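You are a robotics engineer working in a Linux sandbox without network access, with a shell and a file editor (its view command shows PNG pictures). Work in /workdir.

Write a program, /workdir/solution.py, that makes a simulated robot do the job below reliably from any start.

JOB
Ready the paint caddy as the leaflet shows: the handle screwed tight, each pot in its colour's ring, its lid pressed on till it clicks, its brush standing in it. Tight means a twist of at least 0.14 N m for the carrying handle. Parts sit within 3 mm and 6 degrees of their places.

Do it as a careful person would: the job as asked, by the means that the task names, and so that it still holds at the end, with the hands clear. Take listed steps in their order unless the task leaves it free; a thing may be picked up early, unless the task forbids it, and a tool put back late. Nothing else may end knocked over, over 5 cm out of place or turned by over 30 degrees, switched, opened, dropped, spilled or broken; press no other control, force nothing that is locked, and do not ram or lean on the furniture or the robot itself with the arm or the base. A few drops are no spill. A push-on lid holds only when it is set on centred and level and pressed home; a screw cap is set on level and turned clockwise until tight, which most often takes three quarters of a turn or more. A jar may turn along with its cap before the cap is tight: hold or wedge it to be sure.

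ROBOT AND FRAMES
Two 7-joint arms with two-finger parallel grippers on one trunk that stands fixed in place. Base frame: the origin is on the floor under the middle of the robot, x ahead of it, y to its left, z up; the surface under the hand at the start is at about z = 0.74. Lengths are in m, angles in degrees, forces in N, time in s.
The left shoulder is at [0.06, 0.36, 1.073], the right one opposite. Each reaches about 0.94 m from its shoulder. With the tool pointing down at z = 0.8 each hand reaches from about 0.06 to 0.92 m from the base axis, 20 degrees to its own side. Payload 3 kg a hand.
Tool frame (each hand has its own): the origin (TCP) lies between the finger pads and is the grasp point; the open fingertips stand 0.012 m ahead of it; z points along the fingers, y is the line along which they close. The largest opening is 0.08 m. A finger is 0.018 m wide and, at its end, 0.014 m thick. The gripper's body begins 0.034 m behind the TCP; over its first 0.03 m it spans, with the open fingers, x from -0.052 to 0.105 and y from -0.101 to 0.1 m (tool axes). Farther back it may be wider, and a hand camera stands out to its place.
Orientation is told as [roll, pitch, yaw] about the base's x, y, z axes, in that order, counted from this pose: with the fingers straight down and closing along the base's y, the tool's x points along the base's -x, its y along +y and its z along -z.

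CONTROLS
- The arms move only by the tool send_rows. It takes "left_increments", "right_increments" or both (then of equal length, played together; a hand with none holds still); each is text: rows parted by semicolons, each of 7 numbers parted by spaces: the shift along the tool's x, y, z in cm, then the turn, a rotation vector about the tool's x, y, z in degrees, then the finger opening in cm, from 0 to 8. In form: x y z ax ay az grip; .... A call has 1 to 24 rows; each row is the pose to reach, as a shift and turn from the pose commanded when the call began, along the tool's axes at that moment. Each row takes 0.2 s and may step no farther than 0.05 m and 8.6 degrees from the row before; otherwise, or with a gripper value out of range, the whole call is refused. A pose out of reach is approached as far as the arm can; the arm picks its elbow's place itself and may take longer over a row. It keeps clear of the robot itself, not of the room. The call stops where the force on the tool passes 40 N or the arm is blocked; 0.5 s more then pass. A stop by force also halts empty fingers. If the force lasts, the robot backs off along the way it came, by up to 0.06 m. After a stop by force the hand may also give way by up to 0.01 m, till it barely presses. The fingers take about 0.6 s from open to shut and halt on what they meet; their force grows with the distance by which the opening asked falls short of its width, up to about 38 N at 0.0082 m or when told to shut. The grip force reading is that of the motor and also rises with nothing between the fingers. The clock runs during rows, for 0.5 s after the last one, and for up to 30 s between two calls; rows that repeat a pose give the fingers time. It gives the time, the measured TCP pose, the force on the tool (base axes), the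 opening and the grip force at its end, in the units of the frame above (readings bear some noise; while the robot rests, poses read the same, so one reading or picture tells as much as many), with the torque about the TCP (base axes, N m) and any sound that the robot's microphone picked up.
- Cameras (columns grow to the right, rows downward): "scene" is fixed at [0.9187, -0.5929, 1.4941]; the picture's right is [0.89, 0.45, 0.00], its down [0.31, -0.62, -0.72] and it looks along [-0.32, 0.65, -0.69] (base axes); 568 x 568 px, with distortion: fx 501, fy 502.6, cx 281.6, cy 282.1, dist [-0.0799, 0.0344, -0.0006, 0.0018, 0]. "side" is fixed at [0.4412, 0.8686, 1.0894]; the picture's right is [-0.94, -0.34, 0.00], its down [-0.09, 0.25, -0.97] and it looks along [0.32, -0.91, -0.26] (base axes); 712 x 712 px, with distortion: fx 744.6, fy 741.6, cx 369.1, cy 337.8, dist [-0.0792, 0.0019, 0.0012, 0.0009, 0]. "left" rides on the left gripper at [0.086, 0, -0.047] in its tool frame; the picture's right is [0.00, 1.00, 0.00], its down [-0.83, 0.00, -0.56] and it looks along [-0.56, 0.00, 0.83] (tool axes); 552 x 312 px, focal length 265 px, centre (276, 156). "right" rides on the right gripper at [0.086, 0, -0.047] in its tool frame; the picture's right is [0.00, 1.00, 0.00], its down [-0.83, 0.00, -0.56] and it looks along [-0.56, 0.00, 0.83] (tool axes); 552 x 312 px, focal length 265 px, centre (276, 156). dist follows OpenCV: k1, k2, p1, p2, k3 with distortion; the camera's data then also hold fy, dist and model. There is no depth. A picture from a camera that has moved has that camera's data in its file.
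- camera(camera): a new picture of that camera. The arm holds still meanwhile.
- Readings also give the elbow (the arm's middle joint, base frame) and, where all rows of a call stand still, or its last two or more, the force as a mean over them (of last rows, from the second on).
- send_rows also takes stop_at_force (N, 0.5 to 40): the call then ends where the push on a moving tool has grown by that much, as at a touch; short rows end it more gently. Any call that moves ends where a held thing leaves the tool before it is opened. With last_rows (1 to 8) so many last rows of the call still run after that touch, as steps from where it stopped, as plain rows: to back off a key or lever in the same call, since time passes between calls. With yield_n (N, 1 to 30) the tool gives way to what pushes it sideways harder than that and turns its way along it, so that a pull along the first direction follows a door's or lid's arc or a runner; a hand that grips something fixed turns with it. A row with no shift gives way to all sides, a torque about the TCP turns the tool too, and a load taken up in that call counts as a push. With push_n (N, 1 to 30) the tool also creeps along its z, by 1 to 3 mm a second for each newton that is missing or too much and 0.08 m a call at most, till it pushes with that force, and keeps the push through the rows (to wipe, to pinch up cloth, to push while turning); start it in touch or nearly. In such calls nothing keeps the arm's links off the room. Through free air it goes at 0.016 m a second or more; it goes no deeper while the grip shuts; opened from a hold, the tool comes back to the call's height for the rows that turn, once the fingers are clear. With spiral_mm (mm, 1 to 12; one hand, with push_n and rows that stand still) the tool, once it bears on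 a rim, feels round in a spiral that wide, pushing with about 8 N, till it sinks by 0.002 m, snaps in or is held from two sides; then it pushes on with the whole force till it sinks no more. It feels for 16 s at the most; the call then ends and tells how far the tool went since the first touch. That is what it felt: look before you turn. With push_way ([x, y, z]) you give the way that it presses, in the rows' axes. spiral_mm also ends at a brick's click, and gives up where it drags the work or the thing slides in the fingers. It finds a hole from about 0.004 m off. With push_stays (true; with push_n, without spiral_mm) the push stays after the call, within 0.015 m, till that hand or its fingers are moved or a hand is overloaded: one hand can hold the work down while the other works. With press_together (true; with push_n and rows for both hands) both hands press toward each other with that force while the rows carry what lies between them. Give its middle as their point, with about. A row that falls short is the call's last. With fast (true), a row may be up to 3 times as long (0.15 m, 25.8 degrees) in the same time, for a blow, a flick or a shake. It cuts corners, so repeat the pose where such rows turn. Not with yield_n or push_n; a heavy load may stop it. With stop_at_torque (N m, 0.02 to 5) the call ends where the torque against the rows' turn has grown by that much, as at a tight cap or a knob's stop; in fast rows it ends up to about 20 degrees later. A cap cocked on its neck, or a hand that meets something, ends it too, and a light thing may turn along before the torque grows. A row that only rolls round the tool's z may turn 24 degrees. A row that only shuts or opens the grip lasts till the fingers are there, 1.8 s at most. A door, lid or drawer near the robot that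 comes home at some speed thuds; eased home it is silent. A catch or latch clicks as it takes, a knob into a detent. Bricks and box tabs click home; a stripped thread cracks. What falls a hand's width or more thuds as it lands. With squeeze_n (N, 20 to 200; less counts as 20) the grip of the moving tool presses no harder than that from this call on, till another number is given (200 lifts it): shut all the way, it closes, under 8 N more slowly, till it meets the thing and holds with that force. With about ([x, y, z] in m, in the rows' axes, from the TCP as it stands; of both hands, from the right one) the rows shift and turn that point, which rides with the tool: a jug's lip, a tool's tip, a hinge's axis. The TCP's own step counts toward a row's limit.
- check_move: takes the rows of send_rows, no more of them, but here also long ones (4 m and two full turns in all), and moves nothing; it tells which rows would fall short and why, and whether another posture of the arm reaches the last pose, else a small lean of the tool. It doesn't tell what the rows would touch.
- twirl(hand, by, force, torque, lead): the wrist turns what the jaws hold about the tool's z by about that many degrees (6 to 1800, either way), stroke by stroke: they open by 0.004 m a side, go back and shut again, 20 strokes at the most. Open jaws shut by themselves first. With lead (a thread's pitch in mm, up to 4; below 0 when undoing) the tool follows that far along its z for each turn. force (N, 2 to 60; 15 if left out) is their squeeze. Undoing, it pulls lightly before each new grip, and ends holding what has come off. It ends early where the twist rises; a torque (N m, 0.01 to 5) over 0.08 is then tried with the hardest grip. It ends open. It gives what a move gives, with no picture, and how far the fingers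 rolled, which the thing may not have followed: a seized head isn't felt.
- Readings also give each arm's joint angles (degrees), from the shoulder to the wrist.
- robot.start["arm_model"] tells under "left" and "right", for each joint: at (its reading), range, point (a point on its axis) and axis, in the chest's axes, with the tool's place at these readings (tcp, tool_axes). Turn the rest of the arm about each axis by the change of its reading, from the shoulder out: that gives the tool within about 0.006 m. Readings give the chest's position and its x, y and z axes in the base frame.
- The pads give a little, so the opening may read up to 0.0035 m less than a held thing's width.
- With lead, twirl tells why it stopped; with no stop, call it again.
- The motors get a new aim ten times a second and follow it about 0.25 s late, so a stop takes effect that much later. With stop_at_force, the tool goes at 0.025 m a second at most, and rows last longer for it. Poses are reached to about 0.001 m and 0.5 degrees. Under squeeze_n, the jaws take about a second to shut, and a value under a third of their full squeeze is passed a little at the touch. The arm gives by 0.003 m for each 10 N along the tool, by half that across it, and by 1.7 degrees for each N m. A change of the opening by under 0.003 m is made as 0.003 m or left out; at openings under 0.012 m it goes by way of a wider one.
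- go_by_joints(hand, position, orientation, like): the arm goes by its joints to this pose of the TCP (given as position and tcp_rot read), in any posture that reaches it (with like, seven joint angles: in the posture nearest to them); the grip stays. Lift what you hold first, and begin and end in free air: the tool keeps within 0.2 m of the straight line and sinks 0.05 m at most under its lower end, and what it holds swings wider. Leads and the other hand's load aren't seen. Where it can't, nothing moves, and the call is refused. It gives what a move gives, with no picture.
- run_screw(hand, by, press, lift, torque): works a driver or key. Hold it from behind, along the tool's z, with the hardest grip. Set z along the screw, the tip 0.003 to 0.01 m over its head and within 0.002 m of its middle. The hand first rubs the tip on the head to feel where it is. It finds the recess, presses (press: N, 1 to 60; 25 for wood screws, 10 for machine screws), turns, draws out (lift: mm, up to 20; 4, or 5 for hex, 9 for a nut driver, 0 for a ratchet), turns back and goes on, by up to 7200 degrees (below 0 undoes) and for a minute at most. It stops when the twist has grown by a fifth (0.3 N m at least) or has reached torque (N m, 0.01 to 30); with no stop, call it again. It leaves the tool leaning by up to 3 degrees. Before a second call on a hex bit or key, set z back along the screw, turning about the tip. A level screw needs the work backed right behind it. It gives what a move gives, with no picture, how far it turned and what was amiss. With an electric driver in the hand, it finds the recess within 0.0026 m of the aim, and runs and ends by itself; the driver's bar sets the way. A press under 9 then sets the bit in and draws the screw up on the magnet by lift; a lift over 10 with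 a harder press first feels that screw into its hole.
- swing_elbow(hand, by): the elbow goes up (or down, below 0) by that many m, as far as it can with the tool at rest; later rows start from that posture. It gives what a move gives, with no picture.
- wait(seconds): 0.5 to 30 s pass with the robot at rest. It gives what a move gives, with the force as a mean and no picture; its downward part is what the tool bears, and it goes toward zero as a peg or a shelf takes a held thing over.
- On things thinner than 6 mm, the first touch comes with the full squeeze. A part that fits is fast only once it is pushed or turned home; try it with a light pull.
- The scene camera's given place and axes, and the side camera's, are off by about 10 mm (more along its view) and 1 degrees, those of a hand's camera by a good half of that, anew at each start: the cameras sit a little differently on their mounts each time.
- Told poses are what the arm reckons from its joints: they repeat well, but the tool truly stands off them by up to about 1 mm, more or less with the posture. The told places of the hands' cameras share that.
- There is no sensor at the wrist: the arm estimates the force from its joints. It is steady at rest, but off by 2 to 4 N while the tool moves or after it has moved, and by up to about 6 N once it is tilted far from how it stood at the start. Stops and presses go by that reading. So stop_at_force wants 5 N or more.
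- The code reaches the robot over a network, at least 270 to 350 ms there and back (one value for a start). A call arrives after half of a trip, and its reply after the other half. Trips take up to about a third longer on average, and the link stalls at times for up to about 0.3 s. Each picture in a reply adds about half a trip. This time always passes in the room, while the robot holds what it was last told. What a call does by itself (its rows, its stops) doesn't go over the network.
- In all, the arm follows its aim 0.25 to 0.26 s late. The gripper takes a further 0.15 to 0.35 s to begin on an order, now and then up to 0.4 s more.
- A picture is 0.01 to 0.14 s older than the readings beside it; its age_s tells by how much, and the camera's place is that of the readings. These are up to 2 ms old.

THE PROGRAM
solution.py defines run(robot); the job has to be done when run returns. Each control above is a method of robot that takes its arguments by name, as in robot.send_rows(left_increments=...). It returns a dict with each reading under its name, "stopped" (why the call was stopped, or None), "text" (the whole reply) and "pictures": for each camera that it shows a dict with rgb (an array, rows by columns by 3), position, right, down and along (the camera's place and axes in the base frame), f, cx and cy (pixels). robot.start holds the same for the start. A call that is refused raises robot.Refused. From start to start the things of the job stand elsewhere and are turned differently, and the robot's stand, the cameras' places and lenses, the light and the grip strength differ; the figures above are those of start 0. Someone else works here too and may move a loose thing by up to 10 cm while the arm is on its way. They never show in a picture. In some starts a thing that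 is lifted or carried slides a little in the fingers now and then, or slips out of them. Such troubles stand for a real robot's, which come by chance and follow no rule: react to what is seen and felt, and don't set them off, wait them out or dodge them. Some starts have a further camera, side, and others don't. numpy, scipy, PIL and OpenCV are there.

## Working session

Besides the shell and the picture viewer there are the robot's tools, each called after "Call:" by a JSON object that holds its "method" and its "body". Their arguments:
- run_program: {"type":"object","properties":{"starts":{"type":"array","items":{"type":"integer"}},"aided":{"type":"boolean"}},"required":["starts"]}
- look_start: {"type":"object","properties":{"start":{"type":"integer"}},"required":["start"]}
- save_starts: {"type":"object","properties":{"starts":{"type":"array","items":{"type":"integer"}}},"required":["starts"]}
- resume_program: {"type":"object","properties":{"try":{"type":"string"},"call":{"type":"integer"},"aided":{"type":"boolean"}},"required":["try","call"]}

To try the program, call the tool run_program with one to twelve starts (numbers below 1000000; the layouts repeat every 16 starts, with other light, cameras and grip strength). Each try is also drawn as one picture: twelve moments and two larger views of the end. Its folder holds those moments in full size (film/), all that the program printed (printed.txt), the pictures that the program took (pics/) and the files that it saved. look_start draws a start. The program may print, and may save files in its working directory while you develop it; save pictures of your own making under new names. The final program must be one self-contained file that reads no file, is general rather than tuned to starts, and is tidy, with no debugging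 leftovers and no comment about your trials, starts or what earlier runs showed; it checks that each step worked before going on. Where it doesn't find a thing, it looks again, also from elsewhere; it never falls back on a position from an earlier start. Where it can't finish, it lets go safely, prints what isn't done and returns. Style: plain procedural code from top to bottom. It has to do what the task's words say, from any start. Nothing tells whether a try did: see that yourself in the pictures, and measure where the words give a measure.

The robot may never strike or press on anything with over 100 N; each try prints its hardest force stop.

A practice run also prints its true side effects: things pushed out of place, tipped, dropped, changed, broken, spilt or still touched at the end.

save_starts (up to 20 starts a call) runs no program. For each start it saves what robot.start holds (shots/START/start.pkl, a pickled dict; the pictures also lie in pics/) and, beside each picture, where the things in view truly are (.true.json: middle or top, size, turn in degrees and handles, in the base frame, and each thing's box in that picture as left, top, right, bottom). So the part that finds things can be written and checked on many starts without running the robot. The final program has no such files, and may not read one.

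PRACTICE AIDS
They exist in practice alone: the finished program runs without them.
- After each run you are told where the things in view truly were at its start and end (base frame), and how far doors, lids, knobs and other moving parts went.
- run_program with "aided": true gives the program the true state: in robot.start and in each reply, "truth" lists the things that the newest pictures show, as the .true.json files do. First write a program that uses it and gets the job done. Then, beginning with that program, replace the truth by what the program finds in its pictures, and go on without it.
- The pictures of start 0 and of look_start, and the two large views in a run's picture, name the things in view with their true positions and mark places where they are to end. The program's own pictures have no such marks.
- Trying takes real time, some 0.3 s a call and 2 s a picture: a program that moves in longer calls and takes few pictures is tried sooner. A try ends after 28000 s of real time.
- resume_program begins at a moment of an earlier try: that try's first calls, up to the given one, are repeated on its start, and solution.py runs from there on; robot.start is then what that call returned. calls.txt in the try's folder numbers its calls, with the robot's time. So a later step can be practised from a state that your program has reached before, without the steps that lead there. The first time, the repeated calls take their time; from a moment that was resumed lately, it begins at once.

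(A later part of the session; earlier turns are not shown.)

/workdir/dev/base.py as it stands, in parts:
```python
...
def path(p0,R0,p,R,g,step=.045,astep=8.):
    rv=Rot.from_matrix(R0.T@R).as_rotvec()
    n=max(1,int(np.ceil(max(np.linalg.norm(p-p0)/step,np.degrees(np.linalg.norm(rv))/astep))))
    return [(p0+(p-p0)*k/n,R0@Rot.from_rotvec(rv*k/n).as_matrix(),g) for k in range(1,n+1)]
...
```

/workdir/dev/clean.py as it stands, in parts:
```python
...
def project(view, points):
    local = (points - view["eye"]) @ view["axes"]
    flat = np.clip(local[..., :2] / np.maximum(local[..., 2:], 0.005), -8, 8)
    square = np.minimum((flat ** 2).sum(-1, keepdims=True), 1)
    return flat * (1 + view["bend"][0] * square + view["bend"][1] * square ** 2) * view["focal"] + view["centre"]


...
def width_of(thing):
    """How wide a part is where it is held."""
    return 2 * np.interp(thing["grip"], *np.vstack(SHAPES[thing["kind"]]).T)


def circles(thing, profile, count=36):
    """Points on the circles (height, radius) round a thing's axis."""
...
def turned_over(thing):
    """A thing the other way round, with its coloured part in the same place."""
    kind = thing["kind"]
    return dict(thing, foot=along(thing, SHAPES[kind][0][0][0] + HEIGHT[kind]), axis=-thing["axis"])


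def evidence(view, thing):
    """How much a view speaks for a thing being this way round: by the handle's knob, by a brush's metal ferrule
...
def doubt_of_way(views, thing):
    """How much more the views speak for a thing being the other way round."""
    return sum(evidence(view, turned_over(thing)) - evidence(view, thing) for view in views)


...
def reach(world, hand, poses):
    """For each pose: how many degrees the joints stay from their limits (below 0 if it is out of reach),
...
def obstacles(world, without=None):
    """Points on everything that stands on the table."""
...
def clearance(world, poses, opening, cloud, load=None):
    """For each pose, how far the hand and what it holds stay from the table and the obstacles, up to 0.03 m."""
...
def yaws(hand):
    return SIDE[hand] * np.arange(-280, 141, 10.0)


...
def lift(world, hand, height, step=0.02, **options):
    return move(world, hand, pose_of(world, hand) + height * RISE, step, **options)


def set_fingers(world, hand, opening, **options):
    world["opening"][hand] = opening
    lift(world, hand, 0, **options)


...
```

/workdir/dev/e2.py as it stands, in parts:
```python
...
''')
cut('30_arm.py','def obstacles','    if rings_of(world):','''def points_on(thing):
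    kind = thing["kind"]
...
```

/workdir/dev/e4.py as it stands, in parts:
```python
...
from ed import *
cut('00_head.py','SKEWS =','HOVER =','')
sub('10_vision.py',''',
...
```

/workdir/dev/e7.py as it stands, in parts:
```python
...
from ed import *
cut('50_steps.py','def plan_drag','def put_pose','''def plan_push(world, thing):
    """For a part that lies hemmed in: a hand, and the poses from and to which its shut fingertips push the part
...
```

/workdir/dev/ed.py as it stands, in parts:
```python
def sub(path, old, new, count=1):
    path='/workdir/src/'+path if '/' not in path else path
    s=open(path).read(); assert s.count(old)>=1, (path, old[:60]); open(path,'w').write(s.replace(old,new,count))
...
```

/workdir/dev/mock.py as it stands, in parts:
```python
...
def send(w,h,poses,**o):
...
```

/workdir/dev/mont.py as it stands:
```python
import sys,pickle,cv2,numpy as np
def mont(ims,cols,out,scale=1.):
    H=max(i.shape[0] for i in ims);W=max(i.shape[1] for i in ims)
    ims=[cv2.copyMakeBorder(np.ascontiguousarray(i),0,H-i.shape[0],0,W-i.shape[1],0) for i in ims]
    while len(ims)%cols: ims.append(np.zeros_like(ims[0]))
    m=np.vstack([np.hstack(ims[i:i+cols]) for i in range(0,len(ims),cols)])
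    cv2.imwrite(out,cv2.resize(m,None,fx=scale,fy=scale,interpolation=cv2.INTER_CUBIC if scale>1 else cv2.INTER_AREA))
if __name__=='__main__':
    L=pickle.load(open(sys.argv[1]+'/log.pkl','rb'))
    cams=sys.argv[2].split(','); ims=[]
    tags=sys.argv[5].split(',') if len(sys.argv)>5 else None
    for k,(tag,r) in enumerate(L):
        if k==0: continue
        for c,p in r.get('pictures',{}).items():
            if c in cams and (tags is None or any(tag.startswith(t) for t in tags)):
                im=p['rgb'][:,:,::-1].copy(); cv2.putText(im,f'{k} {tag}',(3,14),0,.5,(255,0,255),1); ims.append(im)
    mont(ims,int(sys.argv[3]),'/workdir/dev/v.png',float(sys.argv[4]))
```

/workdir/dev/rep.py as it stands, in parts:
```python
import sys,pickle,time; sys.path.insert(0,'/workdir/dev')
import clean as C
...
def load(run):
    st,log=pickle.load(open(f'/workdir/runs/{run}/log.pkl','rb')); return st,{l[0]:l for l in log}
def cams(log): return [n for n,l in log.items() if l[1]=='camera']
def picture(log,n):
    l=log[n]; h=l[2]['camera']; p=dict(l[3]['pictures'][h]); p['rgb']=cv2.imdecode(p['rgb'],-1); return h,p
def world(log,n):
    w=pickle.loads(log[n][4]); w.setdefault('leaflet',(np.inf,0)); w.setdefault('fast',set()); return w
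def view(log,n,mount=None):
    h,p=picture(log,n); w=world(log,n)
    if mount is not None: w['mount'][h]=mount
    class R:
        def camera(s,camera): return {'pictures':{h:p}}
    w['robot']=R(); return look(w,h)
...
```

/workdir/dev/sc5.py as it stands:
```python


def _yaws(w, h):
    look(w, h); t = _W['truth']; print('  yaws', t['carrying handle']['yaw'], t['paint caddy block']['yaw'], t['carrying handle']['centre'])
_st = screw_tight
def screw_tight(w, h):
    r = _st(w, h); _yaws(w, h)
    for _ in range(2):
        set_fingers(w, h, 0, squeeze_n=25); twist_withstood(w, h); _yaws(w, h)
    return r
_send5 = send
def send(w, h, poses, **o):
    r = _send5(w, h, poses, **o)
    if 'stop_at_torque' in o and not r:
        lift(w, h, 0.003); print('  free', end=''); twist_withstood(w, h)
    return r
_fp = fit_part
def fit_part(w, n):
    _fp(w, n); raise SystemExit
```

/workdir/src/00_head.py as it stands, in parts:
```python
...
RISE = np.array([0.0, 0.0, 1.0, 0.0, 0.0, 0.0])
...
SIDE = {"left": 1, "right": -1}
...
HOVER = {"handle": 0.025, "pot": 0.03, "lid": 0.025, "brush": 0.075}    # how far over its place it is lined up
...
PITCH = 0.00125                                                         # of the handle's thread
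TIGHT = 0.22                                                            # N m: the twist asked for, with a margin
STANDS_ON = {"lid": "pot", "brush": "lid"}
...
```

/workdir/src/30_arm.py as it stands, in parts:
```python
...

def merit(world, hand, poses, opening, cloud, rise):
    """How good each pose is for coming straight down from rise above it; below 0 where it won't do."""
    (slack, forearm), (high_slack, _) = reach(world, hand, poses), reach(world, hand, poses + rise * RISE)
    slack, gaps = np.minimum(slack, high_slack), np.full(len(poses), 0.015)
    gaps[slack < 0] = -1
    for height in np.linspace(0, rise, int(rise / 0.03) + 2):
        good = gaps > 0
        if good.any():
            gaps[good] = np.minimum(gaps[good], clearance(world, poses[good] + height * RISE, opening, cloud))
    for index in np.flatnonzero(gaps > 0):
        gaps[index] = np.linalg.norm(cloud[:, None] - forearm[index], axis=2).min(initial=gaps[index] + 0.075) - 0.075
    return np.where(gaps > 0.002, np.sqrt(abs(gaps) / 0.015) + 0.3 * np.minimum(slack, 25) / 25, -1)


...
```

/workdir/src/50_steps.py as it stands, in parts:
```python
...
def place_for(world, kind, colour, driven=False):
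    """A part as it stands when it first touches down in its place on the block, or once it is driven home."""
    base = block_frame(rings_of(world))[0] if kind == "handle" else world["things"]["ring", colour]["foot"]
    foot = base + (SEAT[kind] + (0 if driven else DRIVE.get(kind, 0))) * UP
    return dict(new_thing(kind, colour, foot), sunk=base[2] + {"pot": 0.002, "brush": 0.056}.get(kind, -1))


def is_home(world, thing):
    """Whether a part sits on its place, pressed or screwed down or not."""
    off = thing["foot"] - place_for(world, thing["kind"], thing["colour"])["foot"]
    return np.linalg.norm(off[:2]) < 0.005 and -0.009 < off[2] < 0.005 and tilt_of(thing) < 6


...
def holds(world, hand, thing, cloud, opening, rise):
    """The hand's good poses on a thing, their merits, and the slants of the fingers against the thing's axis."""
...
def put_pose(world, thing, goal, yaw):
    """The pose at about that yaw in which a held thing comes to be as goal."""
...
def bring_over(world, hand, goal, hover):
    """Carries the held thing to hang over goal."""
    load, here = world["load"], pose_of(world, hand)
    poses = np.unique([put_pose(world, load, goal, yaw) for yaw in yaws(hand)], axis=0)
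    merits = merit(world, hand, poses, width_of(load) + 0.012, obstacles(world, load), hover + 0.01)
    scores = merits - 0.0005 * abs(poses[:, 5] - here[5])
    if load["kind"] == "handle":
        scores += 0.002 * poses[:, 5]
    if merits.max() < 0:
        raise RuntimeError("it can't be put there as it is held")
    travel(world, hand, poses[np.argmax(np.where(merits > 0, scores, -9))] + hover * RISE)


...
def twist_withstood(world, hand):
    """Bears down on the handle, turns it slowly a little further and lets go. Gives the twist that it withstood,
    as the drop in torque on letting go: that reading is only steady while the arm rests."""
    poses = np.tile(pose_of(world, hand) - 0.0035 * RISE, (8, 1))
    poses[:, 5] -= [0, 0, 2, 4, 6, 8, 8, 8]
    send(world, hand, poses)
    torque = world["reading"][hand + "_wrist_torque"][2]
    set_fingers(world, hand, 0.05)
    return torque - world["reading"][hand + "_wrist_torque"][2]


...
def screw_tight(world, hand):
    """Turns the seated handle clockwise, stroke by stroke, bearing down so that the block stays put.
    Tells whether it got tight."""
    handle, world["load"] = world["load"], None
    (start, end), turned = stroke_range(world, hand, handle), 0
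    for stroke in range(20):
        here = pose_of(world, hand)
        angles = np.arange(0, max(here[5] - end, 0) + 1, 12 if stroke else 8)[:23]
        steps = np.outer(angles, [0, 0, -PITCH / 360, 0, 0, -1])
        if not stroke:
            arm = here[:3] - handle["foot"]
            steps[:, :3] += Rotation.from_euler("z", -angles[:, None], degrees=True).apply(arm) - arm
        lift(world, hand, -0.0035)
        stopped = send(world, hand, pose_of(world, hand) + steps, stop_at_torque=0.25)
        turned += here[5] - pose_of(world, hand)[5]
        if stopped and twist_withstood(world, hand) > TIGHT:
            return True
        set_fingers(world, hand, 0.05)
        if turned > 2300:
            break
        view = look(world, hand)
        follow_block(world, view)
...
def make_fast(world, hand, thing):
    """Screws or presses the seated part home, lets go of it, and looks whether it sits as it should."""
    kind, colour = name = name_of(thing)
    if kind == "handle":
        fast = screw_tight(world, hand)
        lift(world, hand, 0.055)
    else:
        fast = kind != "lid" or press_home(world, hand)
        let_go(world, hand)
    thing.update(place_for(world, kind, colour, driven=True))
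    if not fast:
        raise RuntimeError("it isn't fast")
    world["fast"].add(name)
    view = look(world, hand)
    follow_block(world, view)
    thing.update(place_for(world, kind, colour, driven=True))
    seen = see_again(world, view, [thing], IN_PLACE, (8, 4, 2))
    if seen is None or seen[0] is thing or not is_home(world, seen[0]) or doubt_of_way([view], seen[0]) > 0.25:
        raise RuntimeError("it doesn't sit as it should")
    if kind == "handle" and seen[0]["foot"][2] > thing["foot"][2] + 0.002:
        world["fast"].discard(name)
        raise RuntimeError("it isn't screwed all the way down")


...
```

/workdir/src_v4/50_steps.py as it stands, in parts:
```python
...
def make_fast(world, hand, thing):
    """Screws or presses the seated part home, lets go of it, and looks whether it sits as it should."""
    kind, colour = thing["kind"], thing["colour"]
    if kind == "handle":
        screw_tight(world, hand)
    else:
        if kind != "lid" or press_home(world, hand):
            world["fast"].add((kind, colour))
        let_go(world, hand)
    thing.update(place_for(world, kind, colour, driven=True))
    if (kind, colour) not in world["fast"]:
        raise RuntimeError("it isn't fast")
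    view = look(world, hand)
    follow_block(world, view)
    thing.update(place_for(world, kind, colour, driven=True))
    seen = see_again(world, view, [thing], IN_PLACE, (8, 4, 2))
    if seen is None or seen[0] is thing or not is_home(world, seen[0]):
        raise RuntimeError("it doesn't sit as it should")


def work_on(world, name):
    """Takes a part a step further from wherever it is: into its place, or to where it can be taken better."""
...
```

```bash
cd /workdir && cat > /tmp/t.py <<'EOF'
import sys; sys.path.insert(0,'/workdir/dev')
from rep import *
from mont import mont
st,log=load('024_start20'); w=world(log,231); t=w['things']['brush','red']; cloud=obstacles(w,t); home=place_for(w,'brush','red')
for hand in SIDE:
    p,m,s=holds(w,hand,home,cloud,width_of(home)+0.012,HOVER['brush']+0.01)
    print(hand,[(int(a[4]),int(a[5]),round(b,2)) for a,b in zip(p,m)])
t['in_hand']=(np.array([0.0406,0,0.1128]),np.array([np.sin(np.radians(-20.2)),0,-np.cos(np.radians(20.2))]))
poses=np.unique([put_pose(w,t,home,y) for y in yaws('right')],axis=0)
print(np.c_[poses[:,5],reach(w,'right',poses)[0],reach(w,'right',poses+0.085*RISE)[0],1000*clearance(w,poses,0.025,cloud)].round(1)[::1].tolist())
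st,log=load('024_start17'); w=world(log,271); v=view(log,271); t=w['things']['brush','red']
print(evidence(v,t),evidence(v,turned_over(t)))
im=picture(log,271)[1]['rgb'][...,::-1].copy()
for q in project(v,circles(turned_over(t),[(0.033,0.003),(0.012,0.003)])): cv2.circle(im,tuple(np.int32(q)),1,(255,0,255),-1)
mont([im,cv2.cvtColor(np.uint8(255*v['grey']*v['free']),cv2.COLOR_GRAY2BGR)],2,'dev/v.png',1)
EOF
python3 /tmp/t.py | sed 's/np.float64//g'
```

```text
left [(-60, -140, (1.01)), (-60, -130, (1.28)), (-60, -120, (1.3)), (-60, -110, (1.3)), (-60, -100, (1.3)), (-60, -90, (1.29)), (-60, -80, (1.3)), (-60, -70, (1.13)), (-60, -60, (0.88)), (-50, -140, (1.23)), (-50, -130, (1.3)), (-50, -120, (1.3)), (-50, -110, (1.3)), (-50, -100, (1.3)), (-50, -90, (1.3)), (-50, -80, (1.26)), (-50, -70, (1.07)), (-50, -60, (0.67)), (-40, -160, (1.12)), (-40, -150, (1.26)), (-40, -140, (1.3)), (-40, -130, (1.3)), (-40, -120, (1.3)), (-40, -110, (1.3)), (-40, -100, (1.3)), (-40, -90, (1.3)), (-40, -80, (1.18)), (-40, -70, (0.78)), (-30, -210, (0.95)), (-30, -200, (1.18)), (-30, -190, (1.24)), (-30, -180, (1.26)), (-30, -170, (1.3)), (-30, -160, (1.3)), (-30, -150, (1.3)), (-30, -140, (1.3)), (-30, -130, (1.3)), (-30, -120, (1.3)), (-30, -110, (1.3)), (-30, -100, (1.3)), (-30, -90, (1.27)), (-30, -80, (0.91)), (-20, -210, (0.67)), (-20, -200, (1.15)), (-20, -190, (1.28)), (-20, -180, (1.3)), (-20, -170, (1.3)), (-20, -160, (1.3)), (-20, -150, (1.3)), (-20, -140, (1.3)), (-20, -130, (1.3)), (-20, -120, (1.3)), (-20, -110, (1.3)), (-20, -100, (1.3)), (-20, -90, (1.02)), (-20, 50, (0.68)), (-10, -200, (0.88)), (-10, -190, (1.15)), (-10, -180, (1.01)), (-10, -170, (0.98)), (-10, -160, (1.0)), (-10, -150, (1.01)), (-10, -140, (1.0)), (-10, -130, (0.99)), (-10, -120, (1.02)), (-10, -110, (1.11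)), (-10, -100, (1.11)), (-10, 0, (0.91)), (-10, 10, (1.14)), (-10, 20, (1.05)), (-10, 30, (0.99)), (-10, 40, (1.03)), (-10, 50, (1.14)), (-10, 60, (0.99)), (0, -190, (1.01)), (0, -110, (0.93)), (0, -100, (0.69)), (0, -10, (1.02)), (0, 0, (1.26)), (0, 10, (0.99)), (0, 20, (0.82)), (0, 30, (0.82)), (0, 40, (0.82)), (0, 50, (0.88)), (0, 60, (1.17)), (0, 70, (1.11)), (0, 80, (0.61)), (10, -20, (1.0)), (10, -10, (1.3)), (10, 0, (1.3)), (10, 10, (1.3)), (10, 20, (1.3)), (10, 30, (1.3)), (10, 40, (1.3)), (10, 50, (1.3)), (10, 60, (1.3)), (10, 70, (1.3)), (10, 80, (1.11)), (20, -30, (0.89)), (20, -20, (1.27)), (20, -10, (1.3)), (20, 0, (1.3)), (20, 10, (1.3)), (20, 20, (1.3)), (20, 30, (1.3)), (20, 40, (1.3)), (20, 50, (1.3)), (20, 60, (1.3)), (20, 70, (1.3)), (20, 80, (1.3)), (20, 90, (1.02)), (30, -40, (0.76)), (30, -30, (1.15)), (30, -20, (1.25)), (30, -10, (1.24)), (30, 0, (1.26)), (30, 10, (1.3)), (30, 20, (1.3)), (30, 30, (1.3)), (30, 40, (1.3)), (30, 50, (1.3)), (30, 60, (1.3)), (30, 70, (1.3)), (30, 80, (1.3)), (30, 90, (1.27)), (30, 100, (0.91)), (40, -40, (0.79)), (40, 20, (1.12)), (40, 30, (1.26)), (40, 40, (1.3)), (40, 50, (1.3)), (40, 60, (1.3)), (40, 70, (1.3)), (40, 80, (1.3)), (40, 90, (1.3)), (40, 100, (1.18)), (40, 110, (0.78)), (50, 40, (1.23)), (50, 50, (1.3)), (50, 60, (1.3)), (50, 70, (1.3)), (50, 80, (1.3)), (50, 90, (1.3)), (50, 100, (1.26)), (50, 110, (1.07)), (50, 120, (0.67)), (60, 40, (1.01)), (60, 50, (1.28)), (60, 60, (1.3)), (60, 70, (1.3)), (60, 80, (1.3)), (60, 90, (1.29)), (60, 100, (1.3)), (60, 110, (1.13)), (60, 120, (0.88))]
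right [(-20, 50, (0.52))]
[[0.0, -1.0, -1.0, -4.7], [10.0, 5.3, 2.9, 0.1], [-10.0, -1.0, -1.0, -10.4], [20.0, 10.8, 9.4, -0.5], [-20.0, -1.0, -1.0, -15.9], [30.0, 13.6, 12.6, -1.3], [-30.0, -1.0, -1.0, -15.4], [40.0, 14.6, 13.8, -0.7], [-40.0, -1.0, -1.0, -15.9], [50.0, 14.1, 13.2, 1.1], [-50.0, -1.0, -1.0, -15.7], [60.0, 11.9, 10.7, -3.2], [-60.0, -1.0, -1.0, -13.4], [70.0, 7.4, 5.5, -8.6], [-70.0, -1.0, -1.0, -9.6], [80.0, -1.0, -1.0, -15.6], [-80.0, -1.0, -1.0, -0.1], [280.0, -1.0, -1.0, -0.1], [90.0, -1.0, -1.0, -16.0], [-90.0, -1.0, -1.0, 8.8], [270.0, -1.0, -1.0, 8.8], [100.0, -1.0, -1.0, -14.8], [-100.0, -1.0, -1.0, 17.2], [260.0, -1.0, -1.0, 17.2], [110.0, -1.0, -1.0, -16.1], [-110.0, -1.0, -1.0, 18.4], [250.0, -1.0, -1.0, 18.4], [120.0, -1.0, -1.0, -14.5], [240.0, -1.0, -1.0, 16.6], [-120.0, -1.0, -1.0, 16.6], [130.0, -1.0, -1.0, -10.6], [-130.0, -1.0, -1.0, 17.4], [230.0, -1.0, -1.0, 17.4], [140.0, -1.0, -1.0, -2.8], [-140.0, -1.0, -1.0, 18.4], [220.0, -1.0, -1.0, 18.4], [150.0, -1.0, -1.0, 6.3], [210.0, -1.0, -1.0, 18.7], [160.0, -1.0, -1.0, 15.0], [200.0, -1.0, -1.0, 18.1], [170.0, -1.0, -1.0, 18.6], [190.0, -1.0, -1.0, 16.8], [180.0, -1.0, -1.0, 17.1]]
0.2 0.22560994625091552
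```

View /workdir/dev/v.png

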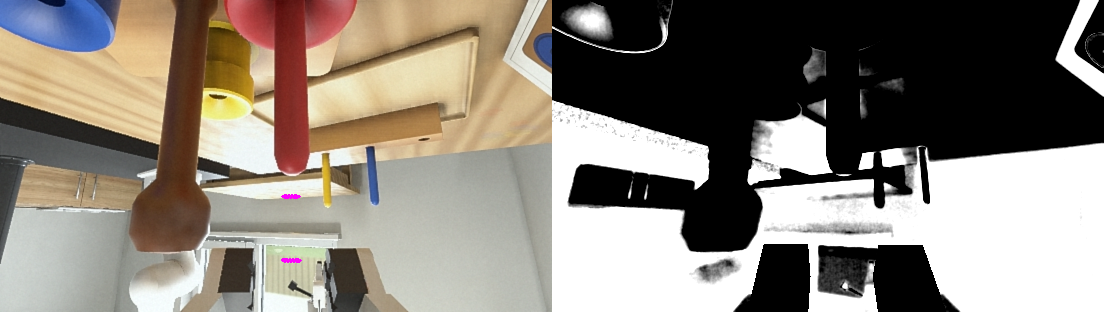

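```bash
cd /workdir && cat > /tmp/e.py <<'EOF'
import sys; sys.path.insert(0,'/workdir/dev')
from ed import *
sub('50_steps.py','''    if seen is None or seen[0] is thing or not is_home(world, seen[0]) or doubt_of_way([view], seen[0]) > 0.25:
        raise RuntimeError("it doesn't sit as it should")
''','''    if seen is None or seen[0] is thing or not is_home(world, seen[0]):
        raise RuntimeError("it doesn't sit as it should")
    if kind in ("pot", "lid") and doubt_of_way([view], seen[0]) > 0.25:
        raise RuntimeError("it seems to be upside down")
''')
sub('30_arm.py','def merit(world, hand, poses, opening, cloud, rise):','def merit(world, hand, poses, opening, cloud, rise, least_gap=0.002):')
sub('30_arm.py','np.where(gaps > 0.002, np.sqrt','np.where(gaps > least_gap, np.sqrt')
sub('50_steps.py','obstacles(world, load), hover + 0.01)','obstacles(world, load), hover + 0.01, least_gap=0)')
EOF
python3 /tmp/e.py && dev/build.sh dev/sc5.py && sed -n 56,68p dev/mock.py
```

```text
1369 dev/clean.py
        l['foot'][2]=0.74+RADIUS[l['kind']]; S['true'][l['kind'],l['colour']]['foot'][2]=l['foot'][2]; l['in_hand']=((l['foot']-pose[:3])@attitude(pose),l['in_hand'][1])
    return 0
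def screw_tight(w,h):
    w['load']=None; w['fast'].add(('handle','brown')); C.set_fingers(w,h,0.05); C.lift(w,h,0.055)
def find_route(w,h,a,b,room):
    t=time.time(); r=real['find_route'](w,h,a,b,room); S['rt'].append(time.time()-t)
    if r is None: print('   no route at',room,h,a.round(3),b.round(3),'load' if w['load'] else '')
    return r
def plan(w,t):
    r=real['plan'](w,t); S['plans'].append('-' if r is None else r[0][0]+('' if r[2] is None else '*')); return r
for k,f in dict(rows=rows,pose_of=pose_of,send=send,look=look,see_again=see_again,take_stock=take_stock,lower=lower,screw_tight=screw_tight,find_route=find_route,plan=plan,
    doubt_of_way=lambda v,t:0,see_load=lambda w,v:True,fit_load=fit_load,fit=lambda *a,**k:(1,100),press_home=lambda w,h:True,find_block=lambda w,v,r:[dict(x) for x in r]).items(): setattr(C,k,f)
_cache={}
```

Call:
{"method": "run_program", "body": {"starts": [20,19,23], "aided": true}}

```text
start 20: the program ran to its end; ended at 359 s after 198 calls; force stops 0; side effects: none; picture: runs/026_start20/film.png
truly, at the start (base frame, m): paint caddy block middle [0.648, 0.16, 0.762], turned -179.0 degrees; red paint pot middle [0.657, 0.466, 0.771], turned 156.0 degrees; stubby red brush middle [0.79, -0.188, 0.811], turned -90.0 degrees; yellow paint pot middle [0.645, 0.385, 0.771], turned -90.0 degrees; stubby yellow brush middle [0.64, -0.188, 0.811], turned -90.0 degrees; blue paint pot middle [0.8, 0.48, 0.771], turned -90.0 degrees; stubby blue brush middle [0.715, -0.188, 0.811], turned -90.0 degrees; carrying handle middle [0.795, 0.38, 0.819], turned 90.0 degrees; red funnel lid middle [0.708, -0.076, 0.755], turned 108.0 degrees; yellow funnel lid middle [0.629, -0.09, 0.755], turned 90.0 degrees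; blue funnel lid middle [0.801, -0.088, 0.755], turned 90.0 degrees; lid and brush tray middle [0.715, -0.13, 0.764], turned -90.0 degrees; paint pot tray middle [0.715, 0.43, 0.749], turned -90.0 degrees
truly, at the end (base frame, m): paint caddy block middle [0.655, 0.164, 0.762], turned 179.0 degrees; red paint pot middle [0.657, 0.466, 0.771], turned 156.0 degrees; stubby red brush middle [0.79, -0.188, 0.811], turned -90.0 degrees; yellow paint pot middle [0.645, 0.385, 0.771], turned -90.0 degrees; stubby yellow brush middle [0.64, -0.188, 0.811], turned -90.0 degrees; blue paint pot middle [0.8, 0.48, 0.771], turned -90.0 degrees; stubby blue brush middle [0.715, -0.188, 0.811], turned -90.0 degrees; carrying handle middle [0.655, 0.18, 0.846], turned -142.0 degrees; red funnel lid middle [0.708, -0.076, 0.755], turned 108.0 degrees; yellow funnel lid middle [0.629, -0.09, 0.755], turned 90.0 degrees; blue funnel lid middle [0.801, -0.088, 0.755], turned 90.0 degrees; paint pot tray middle [0.715, 0.43, 0.749], turned -90.0 degrees; paint caddy leaflet middle [0.969, 0.182, 0.873], turned -89.0 degrees; lid and brush tray middle [0.715, -0.13, 0.764], turned -90.0 degrees
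Traceback (most recent call last):
SystemExit
real 447 calls 198

start 19: the program ran to its end; ended at 247 s after 127 calls; force stops 0; side effects: none; picture: runs/026_start19/film.png
truly, at the start (base frame, m): paint caddy block middle [0.65, 0.186, 0.762], turned 76.0 degrees; red paint pot middle [0.665, 0.446, 0.771], turned -112.0 degrees; stubby red brush middle [0.74, -0.132, 0.811], turned -87.0 degrees; yellow paint pot middle [0.596, 0.445, 0.771], turned -87.0 degrees; stubby yellow brush middle [0.591, -0.14, 0.811], turned -87.0 degrees; blue paint pot middle [0.746, 0.546, 0.771], turned -87.0 degrees; stubby blue brush middle [0.666, -0.136, 0.811], turned -87.0 degrees; carrying handle middle [0.746, 0.446, 0.819], turned 93.0 degrees; red funnel lid middle [0.653, -0.03, 0.755], turned -74.0 degrees; yellow funnel lid middle [0.575, -0.043, 0.755], turned 93.0 degrees; blue funnel lid middle [0.746, -0.032, 0.755], turned 93.0 degrees; lid and brush tray middle [0.663, -0.078, 0.764], turned -87.0 degrees; paint caddy leaflet middle [0.915, 0.2, 0.873], turned -90.0 degrees; paint pot tray middle [0.664, 0.493, 0.749], turned -87.0 degrees
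truly, at the end (base frame, m): paint caddy block middle [0.654, 0.186, 0.762], turned 72.0 degrees; red paint pot middle [0.665, 0.446, 0.771], turned -112.0 degrees; stubby red brush middle [0.74, -0.132, 0.811], turned -87.0 degrees; yellow paint pot middle [0.596, 0.445, 0.771], turned -87.0 degrees; stubby yellow brush middle [0.591, -0.14, 0.811], turned -87.0 degrees; blue paint pot middle [0.746, 0.546, 0.771], turned -87.0 degrees; stubby blue brush middle [0.666, -0.136, 0.811], turned -87.0 degrees; carrying handle middle [0.669, 0.181, 0.846], turned 160.0 degrees; red funnel lid middle [0.653, -0.03, 0.755], turned -74.0 degrees; yellow funnel lid middle [0.575, -0.043, 0.755], turned 93.0 degrees; blue funnel lid middle [0.746, -0.032, 0.755], turned 93.0 degrees; paint caddy leaflet middle [0.915, 0.2, 0.873], turned -90.0 degrees; lid and brush tray middle [0.663, -0.078, 0.764], turned -87.0 degrees; paint pot tray middle [0.664, 0.493, 0.749], turned -87.0 degrees
Traceback (most recent call last):
SystemExit
real 317 calls 127

start 23: the program ran to its end; ended at 265 s after 146 calls; force stops 0; side effects: none; picture: runs/026_start23/film.png
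truly, at the start (base frame, m): paint caddy block middle [0.669, 0.207, 0.762], turned 138.0 degrees; red paint pot middle [0.66, 0.523, 0.771], turned 131.0 degrees; stubby red brush middle [0.79, -0.138, 0.811], turned -90.0 degrees; yellow paint pot middle [0.645, 0.435, 0.771], turned -90.0 degrees; stubby yellow brush middle [0.64, -0.138, 0.811], turned -90.0 degrees; blue paint pot middle [0.8, 0.53, 0.771], turned -90.0 degrees; stubby blue brush middle [0.715, -0.138, 0.811], turned -90.0 degrees; carrying handle middle [0.795, 0.43, 0.819], turned 90.0 degrees; red funnel lid middle [0.715, -0.035, 0.755], turned 90.0 degrees; yellow funnel lid middle [0.629, -0.04, 0.755], turned 90.0 degrees; blue funnel lid middle [0.801, -0.038, 0.755], turned 90.0 degrees; lid and brush tray middle [0.715, -0.08, 0.764], turned -90.0 degrees
truly, at the end (base frame, m): paint caddy block middle [0.669, 0.209, 0.762], turned 137.0 degrees; red paint pot middle [0.66, 0.523, 0.771], turned 131.0 degrees; stubby red brush middle [0.79, -0.138, 0.811], turned -90.0 degrees; yellow paint pot middle [0.645, 0.435, 0.771], turned -90.0 degrees; stubby yellow brush middle [0.64, -0.138, 0.811], turned -90.0 degrees; blue paint pot middle [0.8, 0.53, 0.771], turned -90.0 degrees; stubby blue brush middle [0.715, -0.138, 0.811], turned -90.0 degrees; carrying handle middle [0.68, 0.221, 0.846], turned -61.0 degrees; red funnel lid middle [0.715, -0.035, 0.755], turned 90.0 degrees; yellow funnel lid middle [0.629, -0.04, 0.755], turned 90.0 degrees; blue funnel lid middle [0.801, -0.038, 0.755], turned 90.0 degrees; paint caddy leaflet middle [0.963, 0.202, 0.873], turned -90.0 degrees; paint pot tray middle [0.715, 0.48, 0.749], turned -90.0 degrees; lid and brush tray middle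 [0.715, -0.08, 0.764], turned -90.0 degrees
Traceback (most recent call last):
SystemExit
real 341 calls 146
```

```bash
cd /workdir && for r in 20 19 23; do echo "== $r"; grep "twist\|yaws\|torque=\|^[a-z]\|heard" runs/026_start$r/full.txt | sed -e 's/ p=.* r=[-0-9.]* [-0-9.]*/ yaw/; s/torque=0.25//' | cut -c1-110 | awk '/free/{printf " free %s\n", $NF; next} /twist/{printf " TWIST %s\n",$NF; next} /^  #/{printf "%s", $0; next} {print}'; done; grep -n "free" -B6 -A3 runs/026_start20/full.txt | tail -42 | cut -c1-150
```

```text
== 20
  #64 l n=23  t=115 yaw 10.2 F=-0.5 -0.2 0.2 Tz=0.05 o=32.5/28 STOP  TWIST -0.01
  #73 l n=22  t=130 yaw 46.9 F=-1.1 1.4 -1.2 Tz=-0.08 o=33.3/25 STOP  TWIST 0.03
  #82 l n=22  t=146 yaw 42.2 F=-0.2 0.6 -1.9 Tz=0.12 o=33.3/24 STOP  TWIST 0.04
  #91 l n=22  t=164 yaw 178.0 F=-2.7 5.5 6.2 Tz=0.00 o=33.3/25  TWIST -0.01
  #101 l n=22  t=181 yaw 44.6 F=-0.6 0.3 -0.1 Tz=-0.08 o=33.3/23 STOP  TWIST -0.01
  #110 l n=22  t=200 yaw 178.1 F=-2.2 2.5 4.1 Tz=0.03 o=33.3/24  TWIST 0.01
  #120 l n=22  t=221 yaw -145.3 F=-1.1 0.6 -1.9 Tz=0.05 o=32.2/23 STOP  TWIST 0.02
  #129 l n=22  t=240 yaw 177.9 F=-5.6 3.3 7.6 Tz=-0.03 o=33.3/23  TWIST 0.02
  #139 l n=22  t=262 yaw 178.4 F=-6.2 5.1 7.8 Tz=-0.05 o=32.5/23  TWIST 0.05
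  #149 l n=22  t=278 yaw 40.7 F=-3.5 -0.8 -1.0 Tz=0.12 o=32.9/23 STOP  TWIST 0.21
  #158 l n=22  t=293 yaw 67.8 F=-1.0 0.2 -1.7 Tz=0.06 o=32.9/23 STOP  TWIST 0.19
  #167 l n=22  t=308 yaw 68.7 F=0.7 0.6 -0.8 Tz=0.06 o=32.9/23 STOP  TWIST 0.17
  #176 l n=22  t=323 yaw 67.1 F=-2.0 0.9 0.3 Tz=0.09 o=32.9/22 STOP  TWIST 0.19
  #185 l n=22  t=338 yaw 67.1 F=0.0 2.4 -0.2 Tz=0.00 o=33.3/23 STOP  TWIST 0.24
  yaws -142.0 179.0 [0.654, 0.179, 0.846]
 TWIST 0.41
  yaws -142.0 179.0 [0.655, 0.179, 0.846]
 TWIST 0.41
  yaws -142.0 179.0 [0.655, 0.18, 0.846]
== 19
  #64 l n=23  t=117 yaw -105.9 F=1.6 2.8 5.0 Tz=-0.23 o=33.2/31  TWIST 0.01
  #74 l n=22  t=139 yaw 178.0 F=2.6 0.3 7.9 Tz=-0.23 o=33.2/24  TWIST 0.03
  #84 l n=22  t=162 yaw 178.3 F=-2.0 0.0 5.3 Tz=-0.11 o=32.7/24  TWIST 0.00
  #94 l n=22  t=183 yaw 178.0 F=-4.0 0.8 7.1 Tz=-0.13 o=32.7/24  TWIST 0.02
  #104 l n=22  t=206 yaw 177.9 F=-4.8 2.8 7.7 Tz=-0.02 o=33.2/24  TWIST -0.05
  #114 l n=22  t=226 yaw -155.6 F=0.5 0.1 1.9 Tz=0.01 o=32.7/25 STOP  TWIST 0.43
  yaws 160.0 73.0 [0.669, 0.181, 0.846]
 TWIST 0.35
  yaws 160.0 73.0 [0.669, 0.181, 0.846]
 TWIST 0.24
  yaws 160.0 72.0 [0.669, 0.181, 0.846]
== 23
  #65 l n=23  t=118 yaw -105.8 F=-3.5 2.9 7.8 Tz=0.05 o=32.8/30  TWIST 0.03
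  #75 l n=22  t=137 yaw -172.1 F=-2.6 1.4 5.8 Tz=-0.14 o=33.1/24  TWIST -0.01
  #85 l n=22  t=157 yaw -172.3 F=0.9 3.3 4.4 Tz=-0.17 o=32.4/24  TWIST 0.02
  #95 l n=22  t=178 yaw -172.2 F=-0.8 2.5 6.7 Tz=-0.18 o=33.1/24  TWIST 0.01
  #105 l n=22  t=197 yaw -172.0 F=-0.4 2.9 5.4 Tz=-0.03 o=33.1/24  TWIST -0.02
  #115 l n=22  t=216 yaw -125.8 F=0.1 1.6 -0.7 Tz=-0.17 o=32.4/24 STOP  TWIST 0.20
  #124 l n=22  t=231 yaw 73.4 F=-2.1 -1.3 -1.1 Tz=0.10 o=33.1/25 STOP  TWIST 0.22
  #133 l n=22  t=245 yaw 76.7 F=-2.2 0.9 -0.2 Tz=-0.26 o=32.4/24 STOP  TWIST 0.53
  yaws -60.0 138.0 [0.679, 0.22, 0.846]
 TWIST 0.42
  yaws -61.0 137.0 [0.68, 0.221, 0.846]
 TWIST 0.17
  yaws -61.0 137.0 [0.68, 0.221, 0.846]
112-  #88 l n=14  t=156 p=647.8 175.6 904.9 r=0.1 0.2 70.2 F=-0.6 1.6 -1.9 Tz=-0.02 o=50.4/0 
113-  #89 l n=1 eeze_n=25 t=158 p=648.0 175.5 904.9 r=0.1 0.2 70.1 F=-0.5 1.4 -1.8 Tz=0.00 o=33.3/25 
114-  #90 l n=1  t=159 p=648.1 175.5 904.9 r=0.1 0.2 70.1 F=-2.3 2.1 3.9 Tz=0.00 o=33.3/25 
115-  #91 l n=22 torque=0.25 t=164 p=648.2 175.7 903.8 r=0.0 0.4 178.0 F=-2.7 5.5 6.2 Tz=0.00 o=33.3/25 
116-  #92 l n=1  t=165 p=648.1 175.7 903.8 r=0.0 0.5 178.0 F=-0.9 4.8 -0.1 Tz=0.03 o=33.3/24 
117:  free  #93 l n=8  t=168 p=648.3 175.7 903.7 r=0.0 0.6 170.2 F=-4.6 4.4 8.0 Tz=-0.19 o=33.3/24 
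118-  #94 l n=1  t=170 p=648.2 175.7 903.7 r=0.0 0.6 170.2 F=-2.3 1.8 -0.6 Tz=-0.18 o=50.0/0 
119-  twist -0.01
120-  #95 l n=1  t=171 p=648.2 175.7 903.7 r=0.0 0.6 170.2 F=-2.4 1.8 -0.4 Tz=-0.17 o=50.0/0 
--
134-  #106 l n=1  t=188 p=648.0 175.6 903.7 r=0.2 0.2 36.7 F=0.5 1.4 -2.2 Tz=0.23 o=50.0/0 
135-  #107 l n=14  t=191 p=647.9 175.6 903.8 r=0.2 0.3 69.8 F=-0.7 2.5 0.1 Tz=-0.01 o=50.0/0 
136-  #108 l n=1 eeze_n=25 t=193 p=647.8 175.7 903.8 r=0.1 0.3 69.7 F=-0.9 2.7 0.2 Tz=-0.02 o=33.3/24 
137-  #109 l n=1  t=194 p=647.9 175.6 903.8 r=0.2 0.3 69.7 F=-2.7 3.4 5.8 Tz=-0.01 o=33.3/24 
138-  #110 l n=22 torque=0.25 t=200 p=648.2 175.9 902.8 r=0.1 0.4 178.1 F=-2.2 2.5 4.1 Tz=0.03 o=33.3/24 
139-  #111 l n=1  t=201 p=648.2 175.9 902.8 r=0.1 0.4 178.1 F=-0.4 1.6 -1.9 Tz=0.02 o=33.3/24 
140:  free  #112 l n=8  t=203 p=648.3 175.9 902.7 r=0.0 0.7 169.9 F=-3.5 2.3 8.9 Tz=-0.01 o=33.3/24 
141-  #113 l n=1  t=205 p=648.2 175.9 902.6 r=0.0 0.7 169.8 F=-0.2 0.9 0.0 Tz=-0.02 o=50.0/0 
142-  twist 0.01
143-  #114 l n=1  t=206 p=648.3 176.0 902.7 r=0.0 0.7 169.9 F=-0.2 1.0 0.1 Tz=-0.03 o=50.0/0 
--
157-  #125 l n=1  t=228 p=648.6 176.0 901.9 r=-0.4 -0.1 -153.3 F=-2.5 0.8 -2.7 Tz=-0.16 o=50.4/0 
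158-  #126 l n=14  t=231 p=649.1 176.5 902.1 r=-0.7 0.2 70.3 F=-0.5 1.3 -0.9 Tz=0.05 o=50.4/0 
159-  #127 l n=1 eeze_n=25 t=233 p=648.7 177.0 901.8 r=-0.7 0.2 70.0 F=-0.2 2.1 -1.5 Tz=0.05 o=33.3/24 
160-  #128 l n=1  t=234 p=648.8 177.0 901.8 r=-0.7 0.2 70.0 F=-1.9 2.8 4.1 Tz=0.04 o=33.3/24 
161-  #129 l n=22 torque=0.25 t=240 p=647.8 176.1 900.6 r=-0.8 0.3 177.9 F=-5.6 3.3 7.6 Tz=-0.03 o=33.3/23 
162-  #130 l n=1  t=241 p=647.9 176.1 900.6 r=-0.8 0.3 177.9 F=-3.4 2.3 1.3 Tz=-0.02 o=33.3/24 
163:  free  #131 l n=8  t=243 p=647.9 176.3 900.6 r=-0.8 0.3 169.9 F=-6.1 3.1 5.9 Tz=-0.02 o=33.3/24 
164-  #132 l n=1  t=245 p=647.8 176.3 900.5 r=-0.8 0.3 169.9 F=-0.5 0.7 -1.2 Tz=-0.04 o=50.0/0 
165-  twist 0.02
166-  #133 l n=1  t=246 p=647.8 176.3 900.6 r=-0.8 0.3 169.9 F=-0.6 0.8 -1.2 Tz=-0.04 o=50.0/0 
--
169-  #135 l n=1  t=248 p=650.9 175.8 902.1 r=0.2 -0.2 169.8 F=0.4 2.1 -0.6 Tz=0.04 o=50.0/0 
170-  #136 l n=14  t=251 p=650.7 175.7 901.8 r=0.1 -0.1 70.3 F=-2.4 1.0 -1.9 Tz=-0.04 o=50.0/0 
171-  #137 l n=1 eeze_n=25 t=253 p=650.2 176.7 902.0 r=0.2 -0.1 69.8 F=-7.3 3.0 2.1 Tz=-0.09 o=32.5/23 
172-  #138 l n=1  t=254 p=649.9 176.6 901.8 r=0.1 -0.2 69.8 F=-10.4 3.9 8.0 Tz=-0.10 o=32.5/24 
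173-  #139 l n=22 torque=0.25 t=262 p=650.1 177.1 900.5 r=0.0 0.0 178.4 F=-6.2 5.1 7.8 Tz=-0.05 o=32.5/23 
174-  #140 l n=1  t=263 p=650.1 177.1 900.5 r=0.0 0.0 178.3 F=-3.9 4.0 0.9 Tz=-0.09 o=32.5/23 
175:  free  #141 l n=8  t=266 p=650.2 177.1 900.4 r=0.0 0.1 170.5 F=-6.0 4.8 8.5 Tz=0.12 o=32.5/23 
176-  #142 l n=1  t=267 p=650.2 177.2 900.4 r=0.0 0.1 170.4 F=0.1 0.5 -1.1 Tz=0.07 o=50.4/0 
177-  twist 0.05
178-  #143 l n=1  t=268 p=650.2 177.2 900.4 r=0.0 0.1 170.4 F=0.2 0.5 -1.0 Tz=0.07 o=50.4/0 
```

```bash
cd /workdir && cat > /tmp/e.py <<'EOF'
import sys; sys.path.insert(0,'/workdir/dev')
from ed import *
sub('50_steps.py','''    poses[:, 5] -= [0, 0, 2, 4, 6, 8, 8, 8]
    send(world, hand, poses)
''','''    poses[:, 5] -= [0, 0, 2, 4, 6, 8, 8, 8]
    send(world, hand, poses, squeeze_n=200)
''')
sub('50_steps.py','for stroke in range(20):','for stroke in range(25):')
sub('00_head.py','TIGHT = 0.22 ','TIGHT = 0.2  ')
sub('/workdir/dev/mock.py',"w['load']=None; w['fast'].add(('handle','brown')); C.set_fingers(w,h,0.05); C.lift(w,h,0.055)","w['load']=None; C.set_fingers(w,h,0.05); return True")
EOF
python3 /tmp/e.py; dev/build.sh; python3 - <<'EOF'
import sys,glob,json; sys.path.insert(0,'/workdir/dev')
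from rep import *
for run in ('026_start20','024_start20','026_start23','024_start17','024_start18','024_start21','024_start22','016_start4'):
    st,log=load(run); seq=[]
    for n in cams(log):
        for t in log[n][3].get('truth',[]):
            if 'leaflet' in t['name'] and (not seq or seq[-1][1:]!=(t['centre'],t['yaw'])): seq.append((n,t['centre'],t['yaw']))
    print(run,seq)
for f in glob.glob('shots/20/pics/*.true.json')+glob.glob('shots/4/pics/*.true.json'):
    d=json.load(open(f)); d=d if isinstance(d,list) else d.get('things',d)
    print(f,[(t.get('centre'),t.get('yaw')) for t in d if 'leaflet' in str(t.get('name'))] if isinstance(d,list) else list(d)[:5])
EOF
```

```text
1369 dev/clean.py
026_start20 [(8, [0.969, 0.182, 0.873], -89.0)]
024_start20 [(8, [0.969, 0.182, 0.873], -89.0)]
026_start23 [(8, [0.963, 0.202, 0.873], -90.0)]
024_start17 [(8, [0.965, 0.13, 0.873], -91.0)]
024_start18 [(5, [0.92, 0.226, 0.873], -89.0)]
024_start21 [(8, [0.915, 0.1, 0.873], -90.0)]
024_start22 [(8, [0.915, 0.15, 0.873], -90.0)]
016_start4 [(8, [0.969, 0.182, 0.873], -89.0)]
shots/20/pics/000_side.true.json []
shots/20/pics/000_scene.true.json []
shots/20/pics/000_right.true.json []
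shots/20/pics/000_left.true.json []
shots/4/pics/000_side.true.json [([0.969, 0.182, 0.873], -89.0)]
shots/4/pics/000_scene.true.json [([0.969, 0.182, 0.873], -89.0)]
shots/4/pics/000_right.true.json [([0.969, 0.182, 0.873], -89.0)]
shots/4/pics/000_left.true.json [([0.969, 0.182, 0.873], -89.0)]
```

```bash
cd /workdir && for r in 18 20 21 22; do grep "no longer" -B2 runs/024_start$r/full.txt | grep "see" | cut -c1-160; done; grep -n "slipped" -B4 -A22 runs/024_start22/full.txt | grep -v "ring foot\|lid foot\|brush foot\|picture" | cut -c1-170; awk 'length>120 {print FILENAME": "FNR": "length}' src/*.py
```

```text
  see NOT 0.13 n 121 blue pot foot 748.2 515.0 743.2 ax -0.0 0.0 s0.84 | true 682 495 771 tilt 0 err 66.2 20.0 -0.3
  see NOT 0.00 n 143 red pot foot 657.3 466.2 743.4 ax -0.1 -0.0 s0.88 | true 719 436 771 tilt 0 err -61.7 30.2 -0.1
  see NOT 0.06 n 142 red lid foot 653.9 -124.4 743.8 ax -0.0 0.0 s0.88 | true 651 -175 755 tilt 0 err 2.9 50.6 -0.2
  see NOT 0.00 n 129 blue pot foot 745.2 513.3 743.8 ax -0.1 0.1 s0.83 | true 657 479 771 tilt 0 err 88.1 34.4 0.3
70-  #55 l n=1 eeze_n=200 t=96 p=733.0 412.0 876.9 r=-0.2 -0.3 -30.2 F=1.9 -0.8 -0.9 Tz=0.18 o=33.2/34 
72-  held 0.84 n 156 in hand 2.4 0.6 135.2 slant -0.8 brown handle foot 733.8 413.1 743.4 ax -0.1 -0.1 s0.77 | true 733 412 820 tilt 0 err 0.6 1.0 -1.1
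73-  #57 l n=3  t=98 p=732.5 412.1 922.6 r=-0.2 -0.4 -30.2 F=0.3 -1.6 0.0 Tz=-0.04 o=0.0/26 STOP ['stopped in row 3 (left hand): the held thing left the tool; the command
74:brown handle: it slipped out of the fingers
75-  #58 l n=1  t=100 p=732.5 412.1 922.5 r=-0.2 -0.3 -30.2 F=0.4 -1.6 -0.1 Tz=-0.02 o=12.0/0 
76-  #59 l n=3  t=101 p=731.8 412.1 972.4 r=-0.2 -0.3 -30.2 F=0.7 0.1 0.1 Tz=0.09 o=12.0/0 
77-  #61 l n=8  t=104 p=580.4 420.0 1049.8 r=0.0 0.0 -0.1 F=-0.3 -0.7 1.4 Tz=0.08 o=12.0/0 
79-  #64 l n=10  t=108 p=580.8 170.0 1050.6 r=0.0 0.0 -0.1 F=0.7 0.6 1.2 Tz=0.19 o=12.0/0 
81-  #67 l n=10  t=111 p=580.1 -59.7 1049.6 r=0.0 0.1 -0.1 F=-0.4 -2.5 1.0 Tz=-0.03 o=12.0/0 
83-  stock 1.5s missing [] leaflet [0.82 0.16] 
87-  #   brown handle foot 733.0 413.6 744.1 ax 0.0 0.2 s0.79 | true 732 413 819 tilt 0 err 1.0 0.8 0.6 
88-  #   red pot foot 662.1 428.9 743.6 ax -0.1 -0.2 s0.92 | true 661 428 771 tilt 0 err 1.1 0.8 0.1 
89-  #   yellow pot foot 585.0 427.1 742.8 ax 0.2 -0.1 s0.83 | true 584 426 771 tilt 0 err 1.1 1.0 -0.7 
90-  #   blue pot foot 745.2 513.3 743.8 ax -0.1 0.1 s0.83 | true 744 512 771 tilt 0 err 1.1 1.4 0.3 
src/00_head.py: 31: 122
src/00_head.py: 44: 122
src/10_vision.py: 190: 128
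src/20_find.py: 39: 136
src/20_find.py: 70: 127
src/30_arm.py: 62: 122
src/30_arm.py: 71: 128
src/30_arm.py: 79: 124
src/30_arm.py: 183: 125
src/30_arm.py: 206: 127
src/40_look.py: 44: 122
src/50_steps.py: 103: 129
```

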